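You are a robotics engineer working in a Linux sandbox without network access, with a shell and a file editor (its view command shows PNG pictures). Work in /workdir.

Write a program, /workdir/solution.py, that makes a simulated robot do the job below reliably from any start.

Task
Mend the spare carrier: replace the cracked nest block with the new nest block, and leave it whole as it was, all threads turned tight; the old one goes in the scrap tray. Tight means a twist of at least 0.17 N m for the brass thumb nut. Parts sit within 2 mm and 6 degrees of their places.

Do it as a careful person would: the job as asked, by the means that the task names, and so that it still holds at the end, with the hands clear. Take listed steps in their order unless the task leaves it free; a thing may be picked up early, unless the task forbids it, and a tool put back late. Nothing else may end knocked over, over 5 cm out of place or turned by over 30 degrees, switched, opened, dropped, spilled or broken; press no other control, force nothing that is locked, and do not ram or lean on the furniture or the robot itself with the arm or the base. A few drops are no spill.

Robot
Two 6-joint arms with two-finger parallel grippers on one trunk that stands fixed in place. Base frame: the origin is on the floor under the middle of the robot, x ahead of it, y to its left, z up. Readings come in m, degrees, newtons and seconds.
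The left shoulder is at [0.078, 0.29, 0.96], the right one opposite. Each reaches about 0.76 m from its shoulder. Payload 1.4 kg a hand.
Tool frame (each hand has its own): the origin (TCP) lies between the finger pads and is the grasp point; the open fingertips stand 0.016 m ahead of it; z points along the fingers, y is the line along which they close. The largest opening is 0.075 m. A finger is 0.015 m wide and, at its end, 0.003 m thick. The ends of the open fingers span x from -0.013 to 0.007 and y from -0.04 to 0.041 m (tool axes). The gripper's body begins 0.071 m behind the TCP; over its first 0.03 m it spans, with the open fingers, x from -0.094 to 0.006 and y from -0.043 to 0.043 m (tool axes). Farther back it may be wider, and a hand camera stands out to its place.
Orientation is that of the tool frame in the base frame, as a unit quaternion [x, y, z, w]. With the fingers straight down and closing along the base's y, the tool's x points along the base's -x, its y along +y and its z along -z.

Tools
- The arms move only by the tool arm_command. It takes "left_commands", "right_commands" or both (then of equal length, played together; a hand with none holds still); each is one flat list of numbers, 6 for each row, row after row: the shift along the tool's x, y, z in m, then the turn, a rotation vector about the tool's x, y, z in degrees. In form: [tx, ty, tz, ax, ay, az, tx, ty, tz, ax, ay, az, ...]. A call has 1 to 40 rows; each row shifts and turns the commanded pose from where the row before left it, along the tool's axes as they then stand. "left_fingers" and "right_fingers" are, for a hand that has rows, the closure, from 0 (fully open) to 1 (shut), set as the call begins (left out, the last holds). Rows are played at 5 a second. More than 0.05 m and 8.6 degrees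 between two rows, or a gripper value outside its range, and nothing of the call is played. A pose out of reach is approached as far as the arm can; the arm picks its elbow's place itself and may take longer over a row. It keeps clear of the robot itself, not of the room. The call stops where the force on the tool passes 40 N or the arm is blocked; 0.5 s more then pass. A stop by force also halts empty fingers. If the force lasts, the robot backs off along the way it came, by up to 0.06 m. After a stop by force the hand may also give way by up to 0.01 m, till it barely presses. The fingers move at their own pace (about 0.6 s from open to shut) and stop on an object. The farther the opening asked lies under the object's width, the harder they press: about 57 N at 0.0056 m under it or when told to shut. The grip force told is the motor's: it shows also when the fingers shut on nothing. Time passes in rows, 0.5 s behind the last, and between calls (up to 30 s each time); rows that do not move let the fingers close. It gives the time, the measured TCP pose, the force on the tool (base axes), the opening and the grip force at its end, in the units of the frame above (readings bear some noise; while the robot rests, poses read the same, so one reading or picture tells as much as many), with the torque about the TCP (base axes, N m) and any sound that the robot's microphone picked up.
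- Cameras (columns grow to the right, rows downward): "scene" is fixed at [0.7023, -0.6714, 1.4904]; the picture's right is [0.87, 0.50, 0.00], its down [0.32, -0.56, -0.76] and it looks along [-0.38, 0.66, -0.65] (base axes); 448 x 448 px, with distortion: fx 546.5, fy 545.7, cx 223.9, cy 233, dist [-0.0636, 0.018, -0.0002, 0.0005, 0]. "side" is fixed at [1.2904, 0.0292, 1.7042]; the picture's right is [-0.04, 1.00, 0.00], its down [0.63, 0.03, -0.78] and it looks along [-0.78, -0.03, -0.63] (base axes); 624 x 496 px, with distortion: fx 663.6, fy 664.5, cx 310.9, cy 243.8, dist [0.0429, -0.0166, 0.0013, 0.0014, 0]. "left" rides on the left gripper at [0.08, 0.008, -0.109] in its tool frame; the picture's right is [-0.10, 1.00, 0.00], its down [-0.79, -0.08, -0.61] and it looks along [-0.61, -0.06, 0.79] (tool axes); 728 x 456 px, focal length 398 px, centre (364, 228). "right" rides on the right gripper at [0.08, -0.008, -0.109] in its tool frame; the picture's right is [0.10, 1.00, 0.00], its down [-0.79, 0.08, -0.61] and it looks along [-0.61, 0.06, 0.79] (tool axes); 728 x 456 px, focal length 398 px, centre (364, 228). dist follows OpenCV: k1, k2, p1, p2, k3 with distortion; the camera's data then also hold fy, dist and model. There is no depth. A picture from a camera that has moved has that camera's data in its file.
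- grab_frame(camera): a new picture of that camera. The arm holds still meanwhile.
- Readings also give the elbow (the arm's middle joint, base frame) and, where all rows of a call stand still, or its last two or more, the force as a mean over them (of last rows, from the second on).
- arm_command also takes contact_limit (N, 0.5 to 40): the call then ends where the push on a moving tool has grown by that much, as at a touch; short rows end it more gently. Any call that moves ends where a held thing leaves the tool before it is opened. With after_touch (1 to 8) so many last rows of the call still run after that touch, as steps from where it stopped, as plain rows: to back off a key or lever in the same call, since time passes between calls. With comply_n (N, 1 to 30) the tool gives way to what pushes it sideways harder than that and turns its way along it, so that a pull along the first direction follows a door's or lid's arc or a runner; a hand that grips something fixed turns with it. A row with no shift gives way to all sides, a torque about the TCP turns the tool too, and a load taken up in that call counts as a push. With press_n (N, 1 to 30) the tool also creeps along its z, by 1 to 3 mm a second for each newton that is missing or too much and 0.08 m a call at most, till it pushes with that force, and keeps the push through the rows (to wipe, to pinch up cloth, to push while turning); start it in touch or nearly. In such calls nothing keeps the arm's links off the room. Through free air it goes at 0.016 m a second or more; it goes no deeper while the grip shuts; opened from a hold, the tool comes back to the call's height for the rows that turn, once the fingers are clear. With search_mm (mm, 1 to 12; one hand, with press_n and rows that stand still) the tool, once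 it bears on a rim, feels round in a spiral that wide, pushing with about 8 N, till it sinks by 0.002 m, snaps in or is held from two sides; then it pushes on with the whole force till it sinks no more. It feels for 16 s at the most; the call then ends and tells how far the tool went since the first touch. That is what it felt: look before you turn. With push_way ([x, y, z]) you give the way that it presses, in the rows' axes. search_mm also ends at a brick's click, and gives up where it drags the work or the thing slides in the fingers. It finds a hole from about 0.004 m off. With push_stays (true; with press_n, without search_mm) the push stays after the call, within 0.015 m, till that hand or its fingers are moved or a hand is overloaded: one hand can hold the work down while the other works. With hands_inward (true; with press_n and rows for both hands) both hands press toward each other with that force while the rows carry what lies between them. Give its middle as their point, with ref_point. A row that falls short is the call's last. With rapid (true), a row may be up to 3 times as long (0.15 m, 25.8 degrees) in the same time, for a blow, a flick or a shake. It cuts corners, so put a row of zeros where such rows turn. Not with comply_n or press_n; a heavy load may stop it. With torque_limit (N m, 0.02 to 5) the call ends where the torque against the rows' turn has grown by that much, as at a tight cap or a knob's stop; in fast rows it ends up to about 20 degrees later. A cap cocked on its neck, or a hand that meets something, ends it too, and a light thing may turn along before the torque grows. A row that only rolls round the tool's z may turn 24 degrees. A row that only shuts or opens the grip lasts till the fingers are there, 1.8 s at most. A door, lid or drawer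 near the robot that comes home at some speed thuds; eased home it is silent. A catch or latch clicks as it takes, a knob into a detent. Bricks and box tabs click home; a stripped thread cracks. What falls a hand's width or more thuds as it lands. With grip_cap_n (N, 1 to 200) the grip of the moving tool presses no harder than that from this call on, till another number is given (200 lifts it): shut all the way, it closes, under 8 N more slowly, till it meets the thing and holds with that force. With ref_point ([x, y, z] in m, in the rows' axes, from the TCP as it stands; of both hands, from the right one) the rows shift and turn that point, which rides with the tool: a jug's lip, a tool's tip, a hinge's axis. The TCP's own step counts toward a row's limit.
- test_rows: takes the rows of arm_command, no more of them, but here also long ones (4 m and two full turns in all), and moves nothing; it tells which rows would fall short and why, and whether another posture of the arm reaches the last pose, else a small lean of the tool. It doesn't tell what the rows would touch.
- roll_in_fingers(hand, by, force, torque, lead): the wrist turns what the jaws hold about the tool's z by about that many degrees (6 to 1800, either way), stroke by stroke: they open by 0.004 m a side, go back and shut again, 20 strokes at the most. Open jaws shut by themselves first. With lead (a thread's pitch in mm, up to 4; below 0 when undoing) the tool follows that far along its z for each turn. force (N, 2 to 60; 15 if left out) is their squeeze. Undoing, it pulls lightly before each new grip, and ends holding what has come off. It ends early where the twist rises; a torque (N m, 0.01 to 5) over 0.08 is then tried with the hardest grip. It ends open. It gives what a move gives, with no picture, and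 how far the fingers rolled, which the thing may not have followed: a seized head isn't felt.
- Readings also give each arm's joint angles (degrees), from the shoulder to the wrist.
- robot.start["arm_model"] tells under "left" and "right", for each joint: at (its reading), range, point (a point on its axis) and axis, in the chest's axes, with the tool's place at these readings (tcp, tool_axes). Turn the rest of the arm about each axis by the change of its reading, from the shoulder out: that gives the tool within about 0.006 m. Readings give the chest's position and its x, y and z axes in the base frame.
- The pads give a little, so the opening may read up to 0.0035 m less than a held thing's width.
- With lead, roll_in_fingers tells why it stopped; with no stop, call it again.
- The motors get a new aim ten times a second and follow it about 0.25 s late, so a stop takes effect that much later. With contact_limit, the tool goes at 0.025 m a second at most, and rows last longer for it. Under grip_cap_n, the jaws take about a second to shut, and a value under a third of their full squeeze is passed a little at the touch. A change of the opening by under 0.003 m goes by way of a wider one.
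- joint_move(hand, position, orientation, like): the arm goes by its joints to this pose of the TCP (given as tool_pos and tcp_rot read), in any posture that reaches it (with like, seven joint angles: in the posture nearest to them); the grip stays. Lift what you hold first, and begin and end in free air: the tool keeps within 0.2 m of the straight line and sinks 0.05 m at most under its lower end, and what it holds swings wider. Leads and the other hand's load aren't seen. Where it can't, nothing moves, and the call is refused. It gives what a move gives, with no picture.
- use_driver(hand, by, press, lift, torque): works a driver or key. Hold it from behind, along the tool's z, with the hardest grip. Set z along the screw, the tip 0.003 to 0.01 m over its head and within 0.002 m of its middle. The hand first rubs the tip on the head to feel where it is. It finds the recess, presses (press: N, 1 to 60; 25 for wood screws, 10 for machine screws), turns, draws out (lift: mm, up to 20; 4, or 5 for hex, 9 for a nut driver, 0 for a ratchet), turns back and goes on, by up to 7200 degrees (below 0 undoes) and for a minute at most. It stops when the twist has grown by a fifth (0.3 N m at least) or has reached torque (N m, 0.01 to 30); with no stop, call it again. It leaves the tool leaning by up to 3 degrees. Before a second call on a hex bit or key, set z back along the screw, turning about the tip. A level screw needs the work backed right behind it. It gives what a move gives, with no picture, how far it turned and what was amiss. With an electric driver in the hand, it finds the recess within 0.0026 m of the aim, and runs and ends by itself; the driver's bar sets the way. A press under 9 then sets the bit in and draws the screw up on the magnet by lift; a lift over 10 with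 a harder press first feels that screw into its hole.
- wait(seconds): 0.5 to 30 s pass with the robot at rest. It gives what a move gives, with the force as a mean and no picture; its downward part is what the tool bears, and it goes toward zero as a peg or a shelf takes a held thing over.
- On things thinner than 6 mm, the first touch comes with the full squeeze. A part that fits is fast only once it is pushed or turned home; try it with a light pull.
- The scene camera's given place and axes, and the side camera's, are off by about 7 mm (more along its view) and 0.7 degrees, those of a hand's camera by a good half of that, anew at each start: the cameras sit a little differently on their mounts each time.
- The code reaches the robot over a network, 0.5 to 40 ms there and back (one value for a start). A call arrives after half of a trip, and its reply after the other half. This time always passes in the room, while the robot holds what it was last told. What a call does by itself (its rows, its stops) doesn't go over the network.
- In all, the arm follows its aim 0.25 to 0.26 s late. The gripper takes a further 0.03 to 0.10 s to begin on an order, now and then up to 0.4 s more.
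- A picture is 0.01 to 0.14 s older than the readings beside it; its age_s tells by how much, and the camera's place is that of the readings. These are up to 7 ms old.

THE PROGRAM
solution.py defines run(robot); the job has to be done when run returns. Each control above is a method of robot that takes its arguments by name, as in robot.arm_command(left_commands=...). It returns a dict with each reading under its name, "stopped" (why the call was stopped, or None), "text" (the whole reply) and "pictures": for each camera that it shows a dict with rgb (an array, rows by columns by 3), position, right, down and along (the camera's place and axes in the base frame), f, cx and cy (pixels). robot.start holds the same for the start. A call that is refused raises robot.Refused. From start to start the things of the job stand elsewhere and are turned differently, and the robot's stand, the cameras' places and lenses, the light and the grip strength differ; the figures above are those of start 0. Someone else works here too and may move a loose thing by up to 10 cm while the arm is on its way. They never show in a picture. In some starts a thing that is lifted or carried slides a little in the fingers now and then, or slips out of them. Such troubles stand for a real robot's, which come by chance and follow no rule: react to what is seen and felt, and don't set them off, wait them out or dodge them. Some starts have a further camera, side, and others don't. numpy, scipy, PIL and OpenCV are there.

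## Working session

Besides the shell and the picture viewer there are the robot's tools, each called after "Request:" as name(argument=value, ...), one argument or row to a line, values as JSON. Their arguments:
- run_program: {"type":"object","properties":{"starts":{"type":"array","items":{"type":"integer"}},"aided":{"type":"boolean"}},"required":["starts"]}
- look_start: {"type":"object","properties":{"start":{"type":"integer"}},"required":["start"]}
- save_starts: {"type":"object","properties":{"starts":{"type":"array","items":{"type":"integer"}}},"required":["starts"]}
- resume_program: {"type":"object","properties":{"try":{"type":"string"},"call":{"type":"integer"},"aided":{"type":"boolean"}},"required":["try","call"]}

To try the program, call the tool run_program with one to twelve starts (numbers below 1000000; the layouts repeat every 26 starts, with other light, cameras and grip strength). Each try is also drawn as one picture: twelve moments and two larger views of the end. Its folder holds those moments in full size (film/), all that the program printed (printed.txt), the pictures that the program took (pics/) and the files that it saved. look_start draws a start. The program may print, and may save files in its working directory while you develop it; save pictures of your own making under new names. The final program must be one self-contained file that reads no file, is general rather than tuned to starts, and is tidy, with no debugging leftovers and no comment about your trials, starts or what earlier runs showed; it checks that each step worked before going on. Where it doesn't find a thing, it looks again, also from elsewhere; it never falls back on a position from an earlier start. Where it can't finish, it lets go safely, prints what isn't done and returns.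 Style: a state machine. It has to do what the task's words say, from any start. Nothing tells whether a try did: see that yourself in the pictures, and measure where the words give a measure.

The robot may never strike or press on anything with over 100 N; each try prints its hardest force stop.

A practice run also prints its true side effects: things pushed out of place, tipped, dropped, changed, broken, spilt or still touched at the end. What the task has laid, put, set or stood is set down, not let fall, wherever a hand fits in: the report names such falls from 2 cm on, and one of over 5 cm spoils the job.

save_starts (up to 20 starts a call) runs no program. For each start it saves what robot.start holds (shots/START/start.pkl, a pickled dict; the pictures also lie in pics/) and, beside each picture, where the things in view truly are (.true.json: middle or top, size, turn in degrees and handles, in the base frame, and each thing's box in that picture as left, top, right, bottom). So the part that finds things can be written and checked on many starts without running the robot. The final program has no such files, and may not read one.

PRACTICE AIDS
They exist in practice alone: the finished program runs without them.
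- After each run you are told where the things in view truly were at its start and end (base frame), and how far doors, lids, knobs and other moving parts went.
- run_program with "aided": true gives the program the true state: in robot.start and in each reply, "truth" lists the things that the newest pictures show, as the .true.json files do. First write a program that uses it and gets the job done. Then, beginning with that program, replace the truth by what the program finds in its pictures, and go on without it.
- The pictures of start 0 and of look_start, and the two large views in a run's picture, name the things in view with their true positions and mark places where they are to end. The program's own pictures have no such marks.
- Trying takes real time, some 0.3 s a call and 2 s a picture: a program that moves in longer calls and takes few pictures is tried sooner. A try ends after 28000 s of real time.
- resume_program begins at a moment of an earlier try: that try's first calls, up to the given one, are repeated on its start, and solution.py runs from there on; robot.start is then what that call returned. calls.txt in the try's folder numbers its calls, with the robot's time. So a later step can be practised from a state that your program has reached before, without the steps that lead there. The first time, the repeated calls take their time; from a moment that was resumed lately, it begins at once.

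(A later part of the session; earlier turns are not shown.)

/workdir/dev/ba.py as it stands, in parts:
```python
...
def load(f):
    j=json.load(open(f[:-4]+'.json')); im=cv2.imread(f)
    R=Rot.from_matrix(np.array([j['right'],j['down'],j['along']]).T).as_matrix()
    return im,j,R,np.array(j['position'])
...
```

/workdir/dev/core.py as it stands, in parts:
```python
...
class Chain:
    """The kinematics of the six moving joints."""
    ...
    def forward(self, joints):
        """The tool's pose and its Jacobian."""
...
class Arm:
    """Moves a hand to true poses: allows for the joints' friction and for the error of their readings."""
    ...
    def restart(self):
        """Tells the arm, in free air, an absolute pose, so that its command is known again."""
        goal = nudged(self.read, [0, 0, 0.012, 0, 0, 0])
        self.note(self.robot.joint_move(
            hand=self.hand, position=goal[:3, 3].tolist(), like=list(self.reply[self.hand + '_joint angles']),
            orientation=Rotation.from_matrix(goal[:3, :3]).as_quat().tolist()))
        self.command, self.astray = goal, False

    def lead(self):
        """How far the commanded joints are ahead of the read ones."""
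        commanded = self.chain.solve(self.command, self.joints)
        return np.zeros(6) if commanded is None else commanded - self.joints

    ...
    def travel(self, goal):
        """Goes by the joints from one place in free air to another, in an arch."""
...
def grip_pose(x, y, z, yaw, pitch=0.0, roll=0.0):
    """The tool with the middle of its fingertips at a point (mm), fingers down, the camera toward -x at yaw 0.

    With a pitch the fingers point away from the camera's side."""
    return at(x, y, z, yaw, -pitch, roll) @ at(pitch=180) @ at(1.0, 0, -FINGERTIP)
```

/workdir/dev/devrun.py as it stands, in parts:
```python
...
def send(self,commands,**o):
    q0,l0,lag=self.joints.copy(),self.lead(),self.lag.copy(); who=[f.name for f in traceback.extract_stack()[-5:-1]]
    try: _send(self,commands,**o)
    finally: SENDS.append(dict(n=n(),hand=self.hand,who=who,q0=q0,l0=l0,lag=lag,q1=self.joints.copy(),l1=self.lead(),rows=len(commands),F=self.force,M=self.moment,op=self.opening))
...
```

```bash
cd /workdir; head -c 1500 runs/020_start1/calls.txt; ls runs/020_start1 runs/020_start1/pics; python3 - <<'E'
import sys; sys.path.append('/workdir/dev')
from off import *
import pickle
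s=pickle.load(open('/workdir/shots/1/start.pkl','rb'))
print(s.keys())
for h in ('left','right'):
    print(h); 
    for k,v in s['arm_model'][h].items(): print(' ',k,np.array(v).round(4).tolist())
E
```

```text
1 2.7 s arm_command
2 3.4 s joint_move
3 6.2 s arm_command
4 7.0 s joint_move
5 9.3 s arm_command
6 10.0 s arm_command
7 10.7 s arm_command
8 11.5 s arm_command
9 12.2 s arm_command
10 12.9 s arm_command
11 13.7 s arm_command
12 14.4 s arm_command
13 15.1 s arm_command
14 16.1 s arm_command
15 16.8 s arm_command
16 17.5 s arm_command
17 18.2 s arm_command
18 19.0 s arm_command
19 19.7 s arm_command
20 20.4 s arm_command
21 21.1 s arm_command
22 22.0 s arm_command
23 22.7 s arm_command
24 24.1 s arm_command
25 25.1 s grab_frame
26 25.8 s arm_command
27 26.6 s arm_command
28 27.3 s arm_command
29 28.0 s arm_command
30 28.8 s arm_command
31 29.5 s arm_command
32 30.2 s arm_command
33 30.9 s arm_command
34 31.7 s arm_command
35 32.4 s arm_command
36 33.1 s arm_command
37 33.9 s arm_command
38 34.6 s arm_command
39 35.4 s arm_command
40 36.2 s arm_command
41 37.0 s arm_command
42 37.7 s arm_command
43 38.4 s arm_command
44 39.8 s arm_command
45 40.5 s arm_command
46 41.2 s arm_command
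47 42.0 s arm_command
48 42.7 s arm_command
49 43.4 s arm_command
50 44.1 s arm_command
51 44.9 s arm_command
52 45.6 s arm_command
53 46.3 s arm_command
54 47.1 s arm_command
55 47.8 s arm_command
56 48.5 s arm_command
57 49.2 s arm_command
58 50.0 s arm_command
59 50.7 s arm_command
60 51.4 s arm_command
61 52.2 s arm_command
62 52.9 s arm_command
63 54.2 s arm_command
64 55.0 s arm_command
65 55.9 s arm_command
66 56.6 s arm_command
67 57.3 s arm_command
68 58.2 s arm_command
69 58.9 s arm_commandruns/020_start1:
calls.txt
film
film.png
lag.pkl
pics
printed.txt
solution.py

runs/020_start1/pics:
000_left.json
000_left.png
000_right.json
000_right.png
000_scene.json
000_scene.png
000_side.json
000_side.png
029_left.json
029_left.png
183_right.json
183_right.png
dict_keys(['stopped', 'text', 'clock', 'left_tool_pos', 'left_tcp_rot', 'left_contact_force', 'left_moment', 'left_opening', 'left_finger_force', 'left_joint angles', 'left_elbow', 'right_tool_pos', 'right_tcp_rot', 'right_contact_force', 'right_moment', 'right_opening', 'right_finger_force', 'right_joint angles', 'right_elbow', 'chest position', 'chest axes', 'pictures', 'arm_model'])
left
  at [24.44, 4.36, 0.0, 90.28, 85.05, 90.56, 23.83]
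  range [[-148.0, 173.0], [-88.0, 118.0], [0.0, 0.0], [2.0, 175.0], [-88.0, 88.0], [2.0, 178.0], [-118.0, 118.0]]
  point [[0.06, 0.3, -0.0409], [0.0782, 0.2917, 0.0], [0.0782, 0.2917, 0.0], [0.0965, 0.2834, 0.2632], [0.3232, 0.1804, 0.3033], [0.3595, 0.1639, 0.2295], [0.3239, 0.1805, 0.194]]
  axis [[0.0, 0.0, -1.0], [0.4137, 0.9104, 0.0], [0.0, 0.0, 0.0], [0.4137, 0.9104, 0.0], [0.4137, 0.9104, 0.0], [0.9104, -0.4137, 0.0056], [-0.0091, -0.0066, 0.9999]]Traceback (most recent call last):
  File "<stdin>", line 8, in <module>
numpy._core._exceptions._UFuncOutputCastingError: Cannot cast ufunc 'multiply' output from dtype('float64') to dtype('bool') with casting rule 'same_kind'
```

```bash
cd /workdir; cat > solution.py <<'E'
import sys; sys.path.append('/workdir/dev')
from job import *
import pickle,time
def run(robot):
    out=[]
    arms={h:Arm(robot,h) for h in ('left','right')}
    for h,a in arms.items():
        s=1 if h=='left' else -1
        a.travel(grip_pose(250,470*s,1000,30*s,12)); a.restart()
    d=lambda v: ' '.join(f'{x:6.2f}' for x in v)
    f=open('log.txt','w')
    for h,a in arms.items():
        s=1 if h=='left' else -1
        for g in (grip_pose(500,-60*s,930,-30*s,33),grip_pose(500,-40*s,850,-30*s,33)):
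            a.travel(g); a.send([a.command]*2); q0=a.joints.copy()
            def show(tag):
                raw=np.array(a.reply[h+'_joint angles'])[Chain.JOINTS]; qc=np.degrees(a.joints+a.lead())
                print(h[0],tag.ljust(5),'cmd',d(qc-np.degrees(q0)),'| raw',d(raw-np.degrees(q0)),'| ik-raw',d(np.degrees(a.joints)-raw),a.force,a.moment,file=f)
            print(np.degrees(q0).round(),file=f); show('trav')
            for e in [1,2,3,4,5,5,4,3,2,1,0,-1,-2,-3,-3]:
                a.send([a.chain.forward(q0+np.radians([0,0,e,-e,0,0]))[0]]); show(str(e))
        a.travel(grip_pose(250,470*s,1000,30*s))
    print('\n'*50)
E
```

```text
(no output)
```

Request:
run_program(
  starts=[1],
)

```text
start 1: the program crashed; ended at 24 s after 22 calls; force stops 1, the hardest at 40 N; side effects: none; picture: runs/021_start1/film.png
truly, at the start (base frame, m): new nest block middle [0.364, 0.239, 0.819], turned 179.0 degrees; strap clamp middle [0.368, 0.112, 0.838], turned -90.0 degrees; strap clamp middle [0.368, 0.008, 0.838], turned -90.0 degrees; brass thumb nut middle [0.368, 0.112, 0.851], turned -90.0 degrees; brass thumb nut middle [0.368, 0.008, 0.851], turned -90.0 degrees; cracked nest block middle [0.368, 0.06, 0.836], turned -90.0 degrees; scrap tray top [0.368, -0.15, 0.804], turned -90.0 degrees; scrap tray middle [0.368, -0.15, 0.816], turned -90.0 degrees; spare carrier middle [0.368, 0.06, 0.828], turned -90.0 degrees; spare part tray middle [0.382, 0.284, 0.804], turned -91.0 degrees; timer dial middle [0.544, -0.03, 0.859], turned to -60.0 degrees (shut -60.0, open 60.0); emergency stop button middle [0.56, 0.278, 0.881], slid to 0.0 (shut 0.0, open 0.007); start button middle [0.542, -0.125, 0.853], slid to -0.0 (shut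 0.0, open 0.003); feed button middle [0.544, 0.345, 0.855], slid to -0.0 (shut 0.0, open 0.003); green pass box middle [0.58, 0.175, 0.817], turned -88.0 degrees; return button middle [0.544, 0.398, 0.855], slid to -0.0 (shut 0.0, open 0.003)
truly, at the end (base frame, m): new nest block middle [0.364, 0.239, 0.819], turned 179.0 degrees; strap clamp middle [0.368, 0.112, 0.838], turned -90.0 degrees; strap clamp middle [0.368, 0.008, 0.838], turned -90.0 degrees; brass thumb nut middle [0.368, 0.112, 0.851], turned -90.0 degrees; brass thumb nut middle [0.368, 0.008, 0.851], turned -90.0 degrees; cracked nest block middle [0.368, 0.06, 0.836], turned -90.0 degrees; scrap tray top [0.368, -0.15, 0.804], turned -90.0 degrees; timer dial middle [0.544, -0.03, 0.859], turned to -60.0 degrees (shut -60.0, open 60.0); start button middle [0.542, -0.125, 0.853], slid to -0.0 (shut 0.0, open 0.003); curing box middle [0.615, -0.075, 0.828], turned -90.0 degrees; red reject box middle [0.584, 0.075, 0.817], turned -93.0 degrees; spare carrier middle [0.368, 0.06, 0.828], turned -90.0 degrees; curing box lid middle [0.649, -0.075, 0.884], turned to -0.0 degrees (shut 0.0, open 105.0); scrap tray middle [0.368, -0.15, 0.816], turned -90.0 degrees; green pass box middle [0.58, 0.175, 0.817], turned -88.0 degrees; curing box cord middle [0.671, -0.202, 0.823]
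truly, parts that move: timer dial turns from -60 (shut) to 60 (open) degrees: -60 at the start, -60 to -60 on the way, -60 at the end; emergency stop button slides from 0 (shut) to 7 (open) mm: 0 at the start, 0 to 0 on the way, 0 at the end; start button slides from 0 (shut) to 3 (open) mm: -0 at the start, -0 to -0 on the way, -0 at the end; feed button slides from 0 (shut) to 3 (open) mm: -0 at the start, -0 to -0 on the way, -0 at the end; return button slides from 0 (shut) to 3 (open) mm: -0 at the start, -0 to -0 on the way, -0 at the end; test button slides from 0 (shut) to 3 (open) mm: -0 at the start, -0 to -0 on the way, -0 at the end; store button slides from 0 (shut) to 3 (open) mm: -0 at the start, -0 to -0 on the way, -0 at the end; nest switch turns from 0 (shut) to 90 (open) degrees: 0 at the start, 0 to 0 on the way, 0 at the end
Traceback (most recent call last):
  File "solution.py", line 15, in run
    a.travel(g); a.send([a.command]*2); q0=a.joints.copy()
    ~~~~~~~~^^^
  File "/workdir/dev/core.py", line 646, in travel
    self.follow(path, rapid=True)
    ~~~~~~~~~~~^^^^^^^^^^^^^^^^^^
  File "/workdir/dev/core.py", line 611, in follow
    self.send(commands + commands[-1:] * rest, **options)
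    ~~~~~~~~~^^^^^^^^^^^^^^^^^^^^^^^^^^^^^^^^^^^^^^^^^^^^
  File "/workdir/dev/core.py", line 589, in send
    raise Trouble('the %s arm stopped short: %s' % (self.hand, self.reply['stopped'] or 'out of reach'))
core.Trouble: the left arm stopped short: stopped in row 3 (left hand): the force on the tool passed its limit at 40 N (the readings are from after the stop); the commanded pose is now the measured one
```

```bash
cd /workdir; cat runs/021_start1/log.txt
```

```text
[41. 49. 48. 51. 96.  9.]
l trav  cmd  -0.07   0.56  -0.60  -0.44   0.48   0.65 | raw   0.01   0.06  -0.15   0.07  -0.07  -0.02 | ik-raw  -0.01  -0.06   0.15  -0.07   0.07   0.02 [-8.   5.5 -1.9] [ 0.02  0.1  -0.08]
l 1     cmd  -0.00  -0.00   1.00  -1.00  -0.00  -0.00 | raw   0.01   0.06   0.05  -0.43  -0.07  -0.02 | ik-raw  -0.01  -0.14   0.30  -0.13   0.06  -0.01 [ 3.  -3.4  1.4] [0.07 0.06 0.  ]
l 2     cmd  -0.00  -0.00   2.00  -2.00  -0.00  -0.00 | raw   0.01   0.06   0.95  -1.13  -0.07  -0.02 | ik-raw  -0.03  -0.03   0.09   0.02  -0.07  -0.07 [ 3.4 -3.3  2.5] [0.06 0.08 0.01]
l 3     cmd  -0.00  -0.00   3.00  -3.00  -0.00  -0.00 | raw   0.01   0.06   1.95  -2.03  -0.07  -0.02 | ik-raw  -0.03  -0.03   0.04  -0.04  -0.07  -0.07 [ 3.6 -3.4  2.9] [ 0.03  0.   -0.03]
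l 4     cmd  -0.00  -0.00   4.00  -4.00  -0.00   0.00 | raw   0.01   0.06   3.45  -3.23  -0.07  -0.02 | ik-raw   0.01   0.02   0.04   0.05   0.02  -0.00 [ 3.3 -2.2  1.8] [0.07 0.06 0.02]
l 5     cmd  -0.00  -0.00   5.00  -5.00  -0.00  -0.00 | raw   0.01   0.06   4.25  -4.23  -0.07  -0.02 | ik-raw  -0.01  -0.06   0.13  -0.09  -0.10  -0.03 [ 4.1 -3.5  2.4] [ 0.03  0.08 -0.04]
l 5     cmd   0.00  -0.00   5.00  -5.00   0.00  -0.00 | raw   0.01   0.06   4.35  -4.53  -0.07  -0.02 | ik-raw   0.02  -0.16   0.33  -0.23  -0.00  -0.08 [ 4.3 -3.   2.6] [0.05 0.05 0.  ]
l 4     cmd   0.00  -0.00   4.00  -4.00   0.00  -0.00 | raw   0.01   0.06   4.35  -4.53  -0.07  -0.02 | ik-raw   0.00   0.02  -0.03   0.09  -0.05  -0.04 [-2.6  1.3 -1.7] [-0.02 -0.02  0.  ]
l 3     cmd  -0.00  -0.00   3.00  -3.00  -0.00  -0.00 | raw   0.01   0.06   4.15  -3.93  -0.07  -0.02 | ik-raw  -0.03  -0.06   0.26  -0.17  -0.10  -0.04 [-5.2  4.7 -2.5] [-0.04 -0.05  0.03]
l 2     cmd  -0.00  -0.00   2.00  -2.00  -0.00  -0.00 | raw   0.11   0.06   3.35  -3.03  -0.07  -0.02 | ik-raw  -0.07  -0.12   0.25  -0.20  -0.07   0.01 [-6.3  4.4 -2.5] [-0.02 -0.05 -0.02]
l 1     cmd  -0.00  -0.00   1.00  -1.00  -0.00  -0.00 | raw   0.11   0.06   2.35  -2.13  -0.07  -0.02 | ik-raw  -0.02  -0.14   0.26  -0.09  -0.05   0.05 [-4.9  4.4 -3.5] [-0.03 -0.02  0.  ]
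l 0     cmd  -0.00  -0.00   0.00  -0.00  -0.00  -0.00 | raw   0.11   0.06   0.55  -0.93  -0.07  -0.02 | ik-raw  -0.04  -0.23   0.41  -0.28   0.04   0.05 [-5.1  3.7 -3.6] [-0.04 -0.06 -0.03]
l -1    cmd  -0.00  -0.00  -1.00   1.00  -0.00  -0.00 | raw   0.01   0.06  -0.35   0.27  -0.07  -0.02 | ik-raw  -0.01  -0.04  -0.01   0.03  -0.06  -0.05 [-5.9  4.5 -3. ] [-0.02 -0.07 -0.04]
l -2    cmd  -0.00  -0.00  -2.00   2.00  -0.00  -0.00 | raw   0.11  -0.04  -0.55   0.97  -0.07  -0.02 | ik-raw  -0.07  -0.01   0.16  -0.04  -0.01   0.03 [-4.4  4.9 -3.8] [-0.05 -0.04  0.01]
l -3    cmd  -0.00  -0.00  -3.00   3.00  -0.00  -0.00 | raw   0.01  -0.04  -1.55   1.97  -0.07  -0.02 | ik-raw  -0.02   0.12  -0.19   0.17  -0.04  -0.01 [-4.7  4.1 -4.1] [-0.06 -0.06 -0.03]
l -3    cmd  -0.00  -0.00  -3.00   3.00  -0.00  -0.00 | raw   0.01  -0.04  -1.55   2.17  -0.07  -0.02 | ik-raw   0.01  -0.09   0.22  -0.19   0.08  -0.01 [-4.7  4.3 -3.8] [-0.07 -0.04  0.01]
```

```bash
cd /workdir; python3 - <<'E'
import pickle,json,glob,numpy as np,collections
np.set_printoptions(suppress=True,precision=3,linewidth=200)
T=collections.defaultdict(list)
f=glob.glob('shots/0/pics/*scene.true.json')[0]; d=json.load(open(f)); print(type(d), (d if isinstance(d,list) else list(d.values())[0])[0] )
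for s in range(26):
    st=pickle.load(open(f'shots/{s}/start.pkl','rb')); things={}
    for f in glob.glob(f'shots/{s}/pics/*.true.json'):
        d=json.load(open(f)); d=d if isinstance(d,list) else list(d.values())[0]
        for t in d:
            if 'middle' in t: things[t['name']]=t
    c=np.array(things['spare carrier']['middle']); nb=things.get('new nest block')
    print(s,c[:2],'new',(np.array(nb['middle'])-[c[0],c[1],0]),nb.get('turn'),'L',np.array(st['left_tool_pos']),'R',np.array(st['right_tool_pos']))
    for n,t in things.items(): T[n].append(np.r_[np.array(t['middle'])[:2]-c[:2],t['middle'][2]+t['size'][2]/2,t['size'][:2]])
for n,v in T.items():
    v=np.array(v); print(n.ljust(24),len(v),v.min(0)[:2],v.max(0))
E
```

```text
Traceback (most recent call last):
  File "<stdin>", line 4, in <module>
TypeError: 'float' object is not subscriptable
```

```bash
cd /workdir; f=$(ls shots/0/pics/*scene.true.json); head -c 700 $f
```

```text
{"time_s": 0.0, "things": [{"name": "new nest block", "centre": [0.453, 0.225, 0.819], "size": [0.074, 0.04, 0.028], "yaw": 176.0, "tilt": 0, "foot_top_z": [0.805, 0.833], "box": [308, 184, 349, 214]}, {"name": "strap clamp", "centre": [0.468, 0.062, 0.838], "size": [0.052, 0.02, 0.012], "yaw": -90.0, "tilt": 0, "foot_top_z": [0.832, 0.844], "box": [296, 228, 316, 245]}, {"name": "strap clamp", "centre": [0.468, -0.042, 0.838], "size": [0.052, 0.02, 0.012], "yaw": -90.0, "tilt": 0, "foot_top_z": [0.832, 0.844], "box": [269, 258, 293, 286]}, {"name": "brass thumb nut", "centre": [0.468, 0.062, 0.851], "size": [0.024, 0.024, 0.014], "yaw": -90.0, "tilt": 0, "foot_top_z": [0.844, 0.858], "box":
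```

```bash
cd /workdir; python3 - <<'E'
import pickle,json,glob,numpy as np,collections
np.set_printoptions(suppress=True,precision=3,linewidth=200)
T=collections.defaultdict(list)
for s in range(26):
    st=pickle.load(open(f'shots/{s}/start.pkl','rb')); things={}
    for f in glob.glob(f'shots/{s}/pics/*.true.json'):
        for t in json.load(open(f))['things']:
            if 'centre' in t and 'foot_top_z' in t: things[t['name']]=t
    c=np.array(things['spare carrier']['centre']); nb=things.get('new nest block')
    print(s,c[:2],things['spare carrier']['yaw'],'new',(np.array(nb['centre'])-[c[0],c[1],0]),nb.get('yaw'),'L',np.array(st['left_tool_pos']).round(2),'R',np.array(st['right_tool_pos']).round(2), 'side' in st['pictures'])
    for n,t in things.items(): T[n].append(np.r_[np.array(t['centre'])[:2]-c[:2],t['foot_top_z'][1],t['size'][:2]])
for n,v in T.items():
    v=np.array(v)
    if v.min(0)[0]<0.2 or v.max(0)[2]>0.9: print(n.ljust(24),len(v),v.min(0)[:2],v.max(0))
E
```

```text
0 [0.468 0.01 ] -90.0 new [-0.015  0.215  0.819] 176.0 L [0.3  0.15 1.02] R [ 0.27 -0.46  1.02] True
1 [0.368 0.06 ] -90.0 new [-0.004  0.179  0.819] 179.0 L [0.28 0.18 1.02] R [ 0.26 -0.06  1.02] True
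2 [0.518 0.11 ] -90.0 new [0.008 0.217 0.819] -107.0 L [0.31 0.25 1.02] R [ 0.4  -0.3   0.88] True
3 [ 0.468 -0.09 ] -90.0 new [-0.093  0.223  0.814] -93.0 L [0.26 0.07 1.02] R [ 0.31 -0.24  1.02] True
4 [0.418 0.01 ] -90.0 new [-0.018  0.214  0.819] -106.0 L [0.26 0.47 1.02] R [ 0.26 -0.1   1.02] True
5 [ 0.418 -0.09 ] -90.0 new [0.094 0.241 0.814] 78.0 L [0.26 0.08 1.02] R [ 0.29 -0.17  1.02] True
6 [0.468 0.11 ] -90.0 new [-0.021  0.246  0.819] -100.0 L [0.27 0.19 1.02] R [ 0.4  -0.3   0.88] True
7 [0.468 0.01 ] -90.0 new [0.033 0.24  0.819] -124.0 L [0.25 0.1  1.02] R [ 0.3  -0.15  1.02] True
8 [ 0.368 -0.04 ] -90.0 new [0.041 0.196 0.819] -53.0 L [0.26 0.08 1.02] R [ 0.28 -0.17  1.02] True
9 [0.418 0.01 ] -90.0 new [-0.043  0.266  0.819] -7.0 L [0.3  0.14 1.02] R [ 0.27 -0.45  1.02] True
10 [ 0.418 -0.09 ] -90.0 new [0.04  0.232 0.819] -59.0 L [0.31 0.3  1.02] R [ 0.3  -0.25  1.02] True
11 [ 0.468 -0.04 ] -90.0 new [0.042 0.218 0.819] -106.0 L [0.26 0.09 1.02] R [ 0.29 -0.16  1.02] True
12 [0.418 0.01 ] -90.0 new [-0.028  0.249  0.819] -68.0 L [0.29 0.17 1.02] R [ 0.26 -0.1   1.02] True
13 [ 0.468 -0.09 ] -90.0 new [-0.035  0.167  0.819] -92.0 L [0.31 0.3  1.02] R [ 0.28 -0.17  1.02] True
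14 [0.418 0.11 ] -90.0 new [0.034 0.191 0.819] -75.0 L [0.3  0.25 1.02] R [ 0.4  -0.3   0.88] True
15 [ 0.468 -0.04 ] -90.0 new [0.05  0.205 0.819] -109.0 L [0.25 0.11 1.02] R [ 0.25 -0.48  1.02] True
16 [0.468 0.06 ] -90.0 new [0.098 0.239 0.814] 119.0 L [0.28 0.19 1.02] R [ 0.26 -0.07  1.02] True
17 [0.418 0.06 ] -90.0 new [0.038 0.217 0.819] 24.0 L [0.3  0.15 1.02] R [ 0.26 -0.07  1.02] True
18 [ 0.418 -0.04 ] -90.0 new [0.046 0.25  0.819] -10.0 L [0.25 0.11 1.02] R [ 0.29 -0.17  1.02] True
19 [0.368 0.06 ] -90.0 new [0.003 0.255 0.819] 106.0 L [0.31 0.24 1.02] R [ 0.26 -0.07  1.02] True
20 [ 0.418 -0.04 ] -90.0 new [-0.032  0.236  0.819] -90.0 L [0.26 0.07 1.02] R [ 0.29 -0.16  1.02] True
21 [0.468 0.11 ] -90.0 new [0.048 0.248 0.819] -76.0 L [0.28 0.18 1.02] R [ 0.4  -0.3   0.88] True
22 [0.468 0.11 ] -90.0 new [0.104 0.264 0.814] -72.0 L [0.31 0.25 1.02] R [ 0.4  -0.3   0.88] True
23 [ 0.468 -0.04 ] -90.0 new [0.056 0.198 0.819] -75.0 L [0.26 0.1  1.02] R [ 0.29 -0.15  1.02] True
24 [0.468 0.06 ] -90.0 new [-0.07   0.148  0.814] 91.0 L [0.3  0.15 1.02] R [ 0.26 -0.07  1.02] True
25 [0.368 0.06 ] -90.0 new [-0.044  0.188  0.814] 135.0 L [0.28 0.18 1.02] R [ 0.26 -0.08  1.02] True
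new nest block           26 [-0.093  0.148] [0.104 0.266 0.833 0.074 0.04 ]
strap clamp              26 [ 0.    -0.052] [ 0.    -0.052  0.844  0.052  0.02 ]
brass thumb nut          26 [ 0.    -0.052] [ 0.    -0.052  0.858  0.024  0.024]
cracked nest block       26 [0. 0.] [0.    0.    0.85  0.074 0.04 ]
spare part tray          26 [-0.036  0.18 ] [0.057 0.247 0.809 0.14  0.124]
spare carrier            26 [0. 0.] [0.    0.    0.856 0.16  0.16 ]
scrap tray               26 [ 0.   -0.21] [ 0.    -0.21   0.832  0.15   0.124]
```

```bash
cd /workdir; for s in 2 3 16; do echo "#### $s"; grep -E "^==|rise|plan_turns" runs/016_start$s/printed.txt | sed -E 's/ +\[([0-9]+)\] nut (-?1) rise/ [\1]/; s/call.*//' | tr '\n' ' ' | sed 's/==/\n==/g' | grep -E "loosen|tighten|swing|inspect"; done
```

```text
#### 2
== loosen end 1 brown     plan_turns ('left', 10, -125.0, 95.0)  [12] 0.34  [28] 1.99  [45] 3.80  [64] 4.85  [73] 5.49 
== swing_out end 1 brown   [77] 5.28 
== loosen end -1 brown     plan_turns ('left', 20, -75.0, 20.0)  [105] 0.08  [127] 0.90  [144] 1.71  [163] 2.46  [183] 3.29  [200] 4.05  [221] 4.83  [237] 5.29 
== swing_out end -1 brown   [244] 5.25 
== swing_in end 1 yellow   [345] 5.35 
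== tighten end 1 yellow     plan_turns ('left', 10, -105.0, 75.0)  [376] 5.66  [399] 3.49  [419] 2.03  [434] 0.45  [440] -0.02  [486] -0.20 
== swing_in end -1 yellow   [491] 5.22 swing_in: the strap does not rise to the nut 
== swing_in end -1 yellow   [508] 5.23 swing_in: the strap does not rise to the nut 
#### 3
== loosen end 1 brown     plan_turns ('right', 10, -55.0, 120.0)  [12] 0.22  [35] 1.54  [53] 2.97  [73] 4.45  [85] 5.14 
== swing_out end 1 brown   [92] 5.12 swing_out: the strap does not rise to the nut 
== swing_out end 1 brown   [109] 4.92 
== loosen end -1 brown     plan_turns ('right', 10, -65.0, 110.0)  [143] 0.10  [161] 1.73  [180] 3.13  [202] 4.64  [216] 5.69 
== swing_out end -1 brown   [220] 5.42 
== swing_in end 1 yellow   [344] 4.81 
== swing_in end 1 yellow   [362] 4.72 
== tighten end 1 yellow     plan_turns ('right', 10, -55.0, 120.0) 
== tighten end 1 yellow     plan_turns ('right', 15, -45.0, 110.0)  [398] 5.55  [428] 3.47  [450] 2.27  [475] 1.12  [492] 0.19  [548] -0.46 
== swing_in end -1 yellow   [552] 5.26 
== tighten end -1 yellow     plan_turns ('right', 10, -70.0, 105.0)  [584] 5.87  [615] 3.56  [640] 2.25  [665] 0.80  [682] 0.96  [691] -0.11  [719] -0.14 
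== inspect end -1 yellow   [723] -0.24  [723] -0.53 
#### 16
== loosen end 1 brown     plan_turns ('left', 10, -135.0, 85.0)  [12] 0.18 
== loosen end 1 brown     plan_turns ('left', 10, -135.0, 85.0)  [34] 1.38  [55] 3.22  [71] 5.08  [76] 5.31 
== swing_out end 1 brown   [80] 5.29 swing_out: the strap does not rise to the nut 
== swing_out end 1 brown   [96] 4.98 
== loosen end -1 brown     plan_turns ('left', 10, -145.0, 75.0)  [126] 0.03  [142] 2.25  [160] 4.10  [180] 4.84  [189] 5.28 
== swing_out end -1 brown   [196] 5.55 
== swing_in end 1 yellow   [342] 4.93 
== tighten end 1 yellow     plan_turns ('left', 10, -135.0, 85.0)  [370] 5.42  [388] 4.02  [405] 2.15  [423] -0.19  [442] -0.35 
== swing_in end -1 yellow   [447] 5.42 
== tighten end -1 yellow     plan_turns ('left', 10, -145.0, 75.0)  [473] 5.67  [495] 3.89  [512] 2.05  [528] 0.06  [553] -0.33 
== inspect end -1 yellow  
== inspect end 1 yellow   [560] -0.88  [560] -0.36 
```

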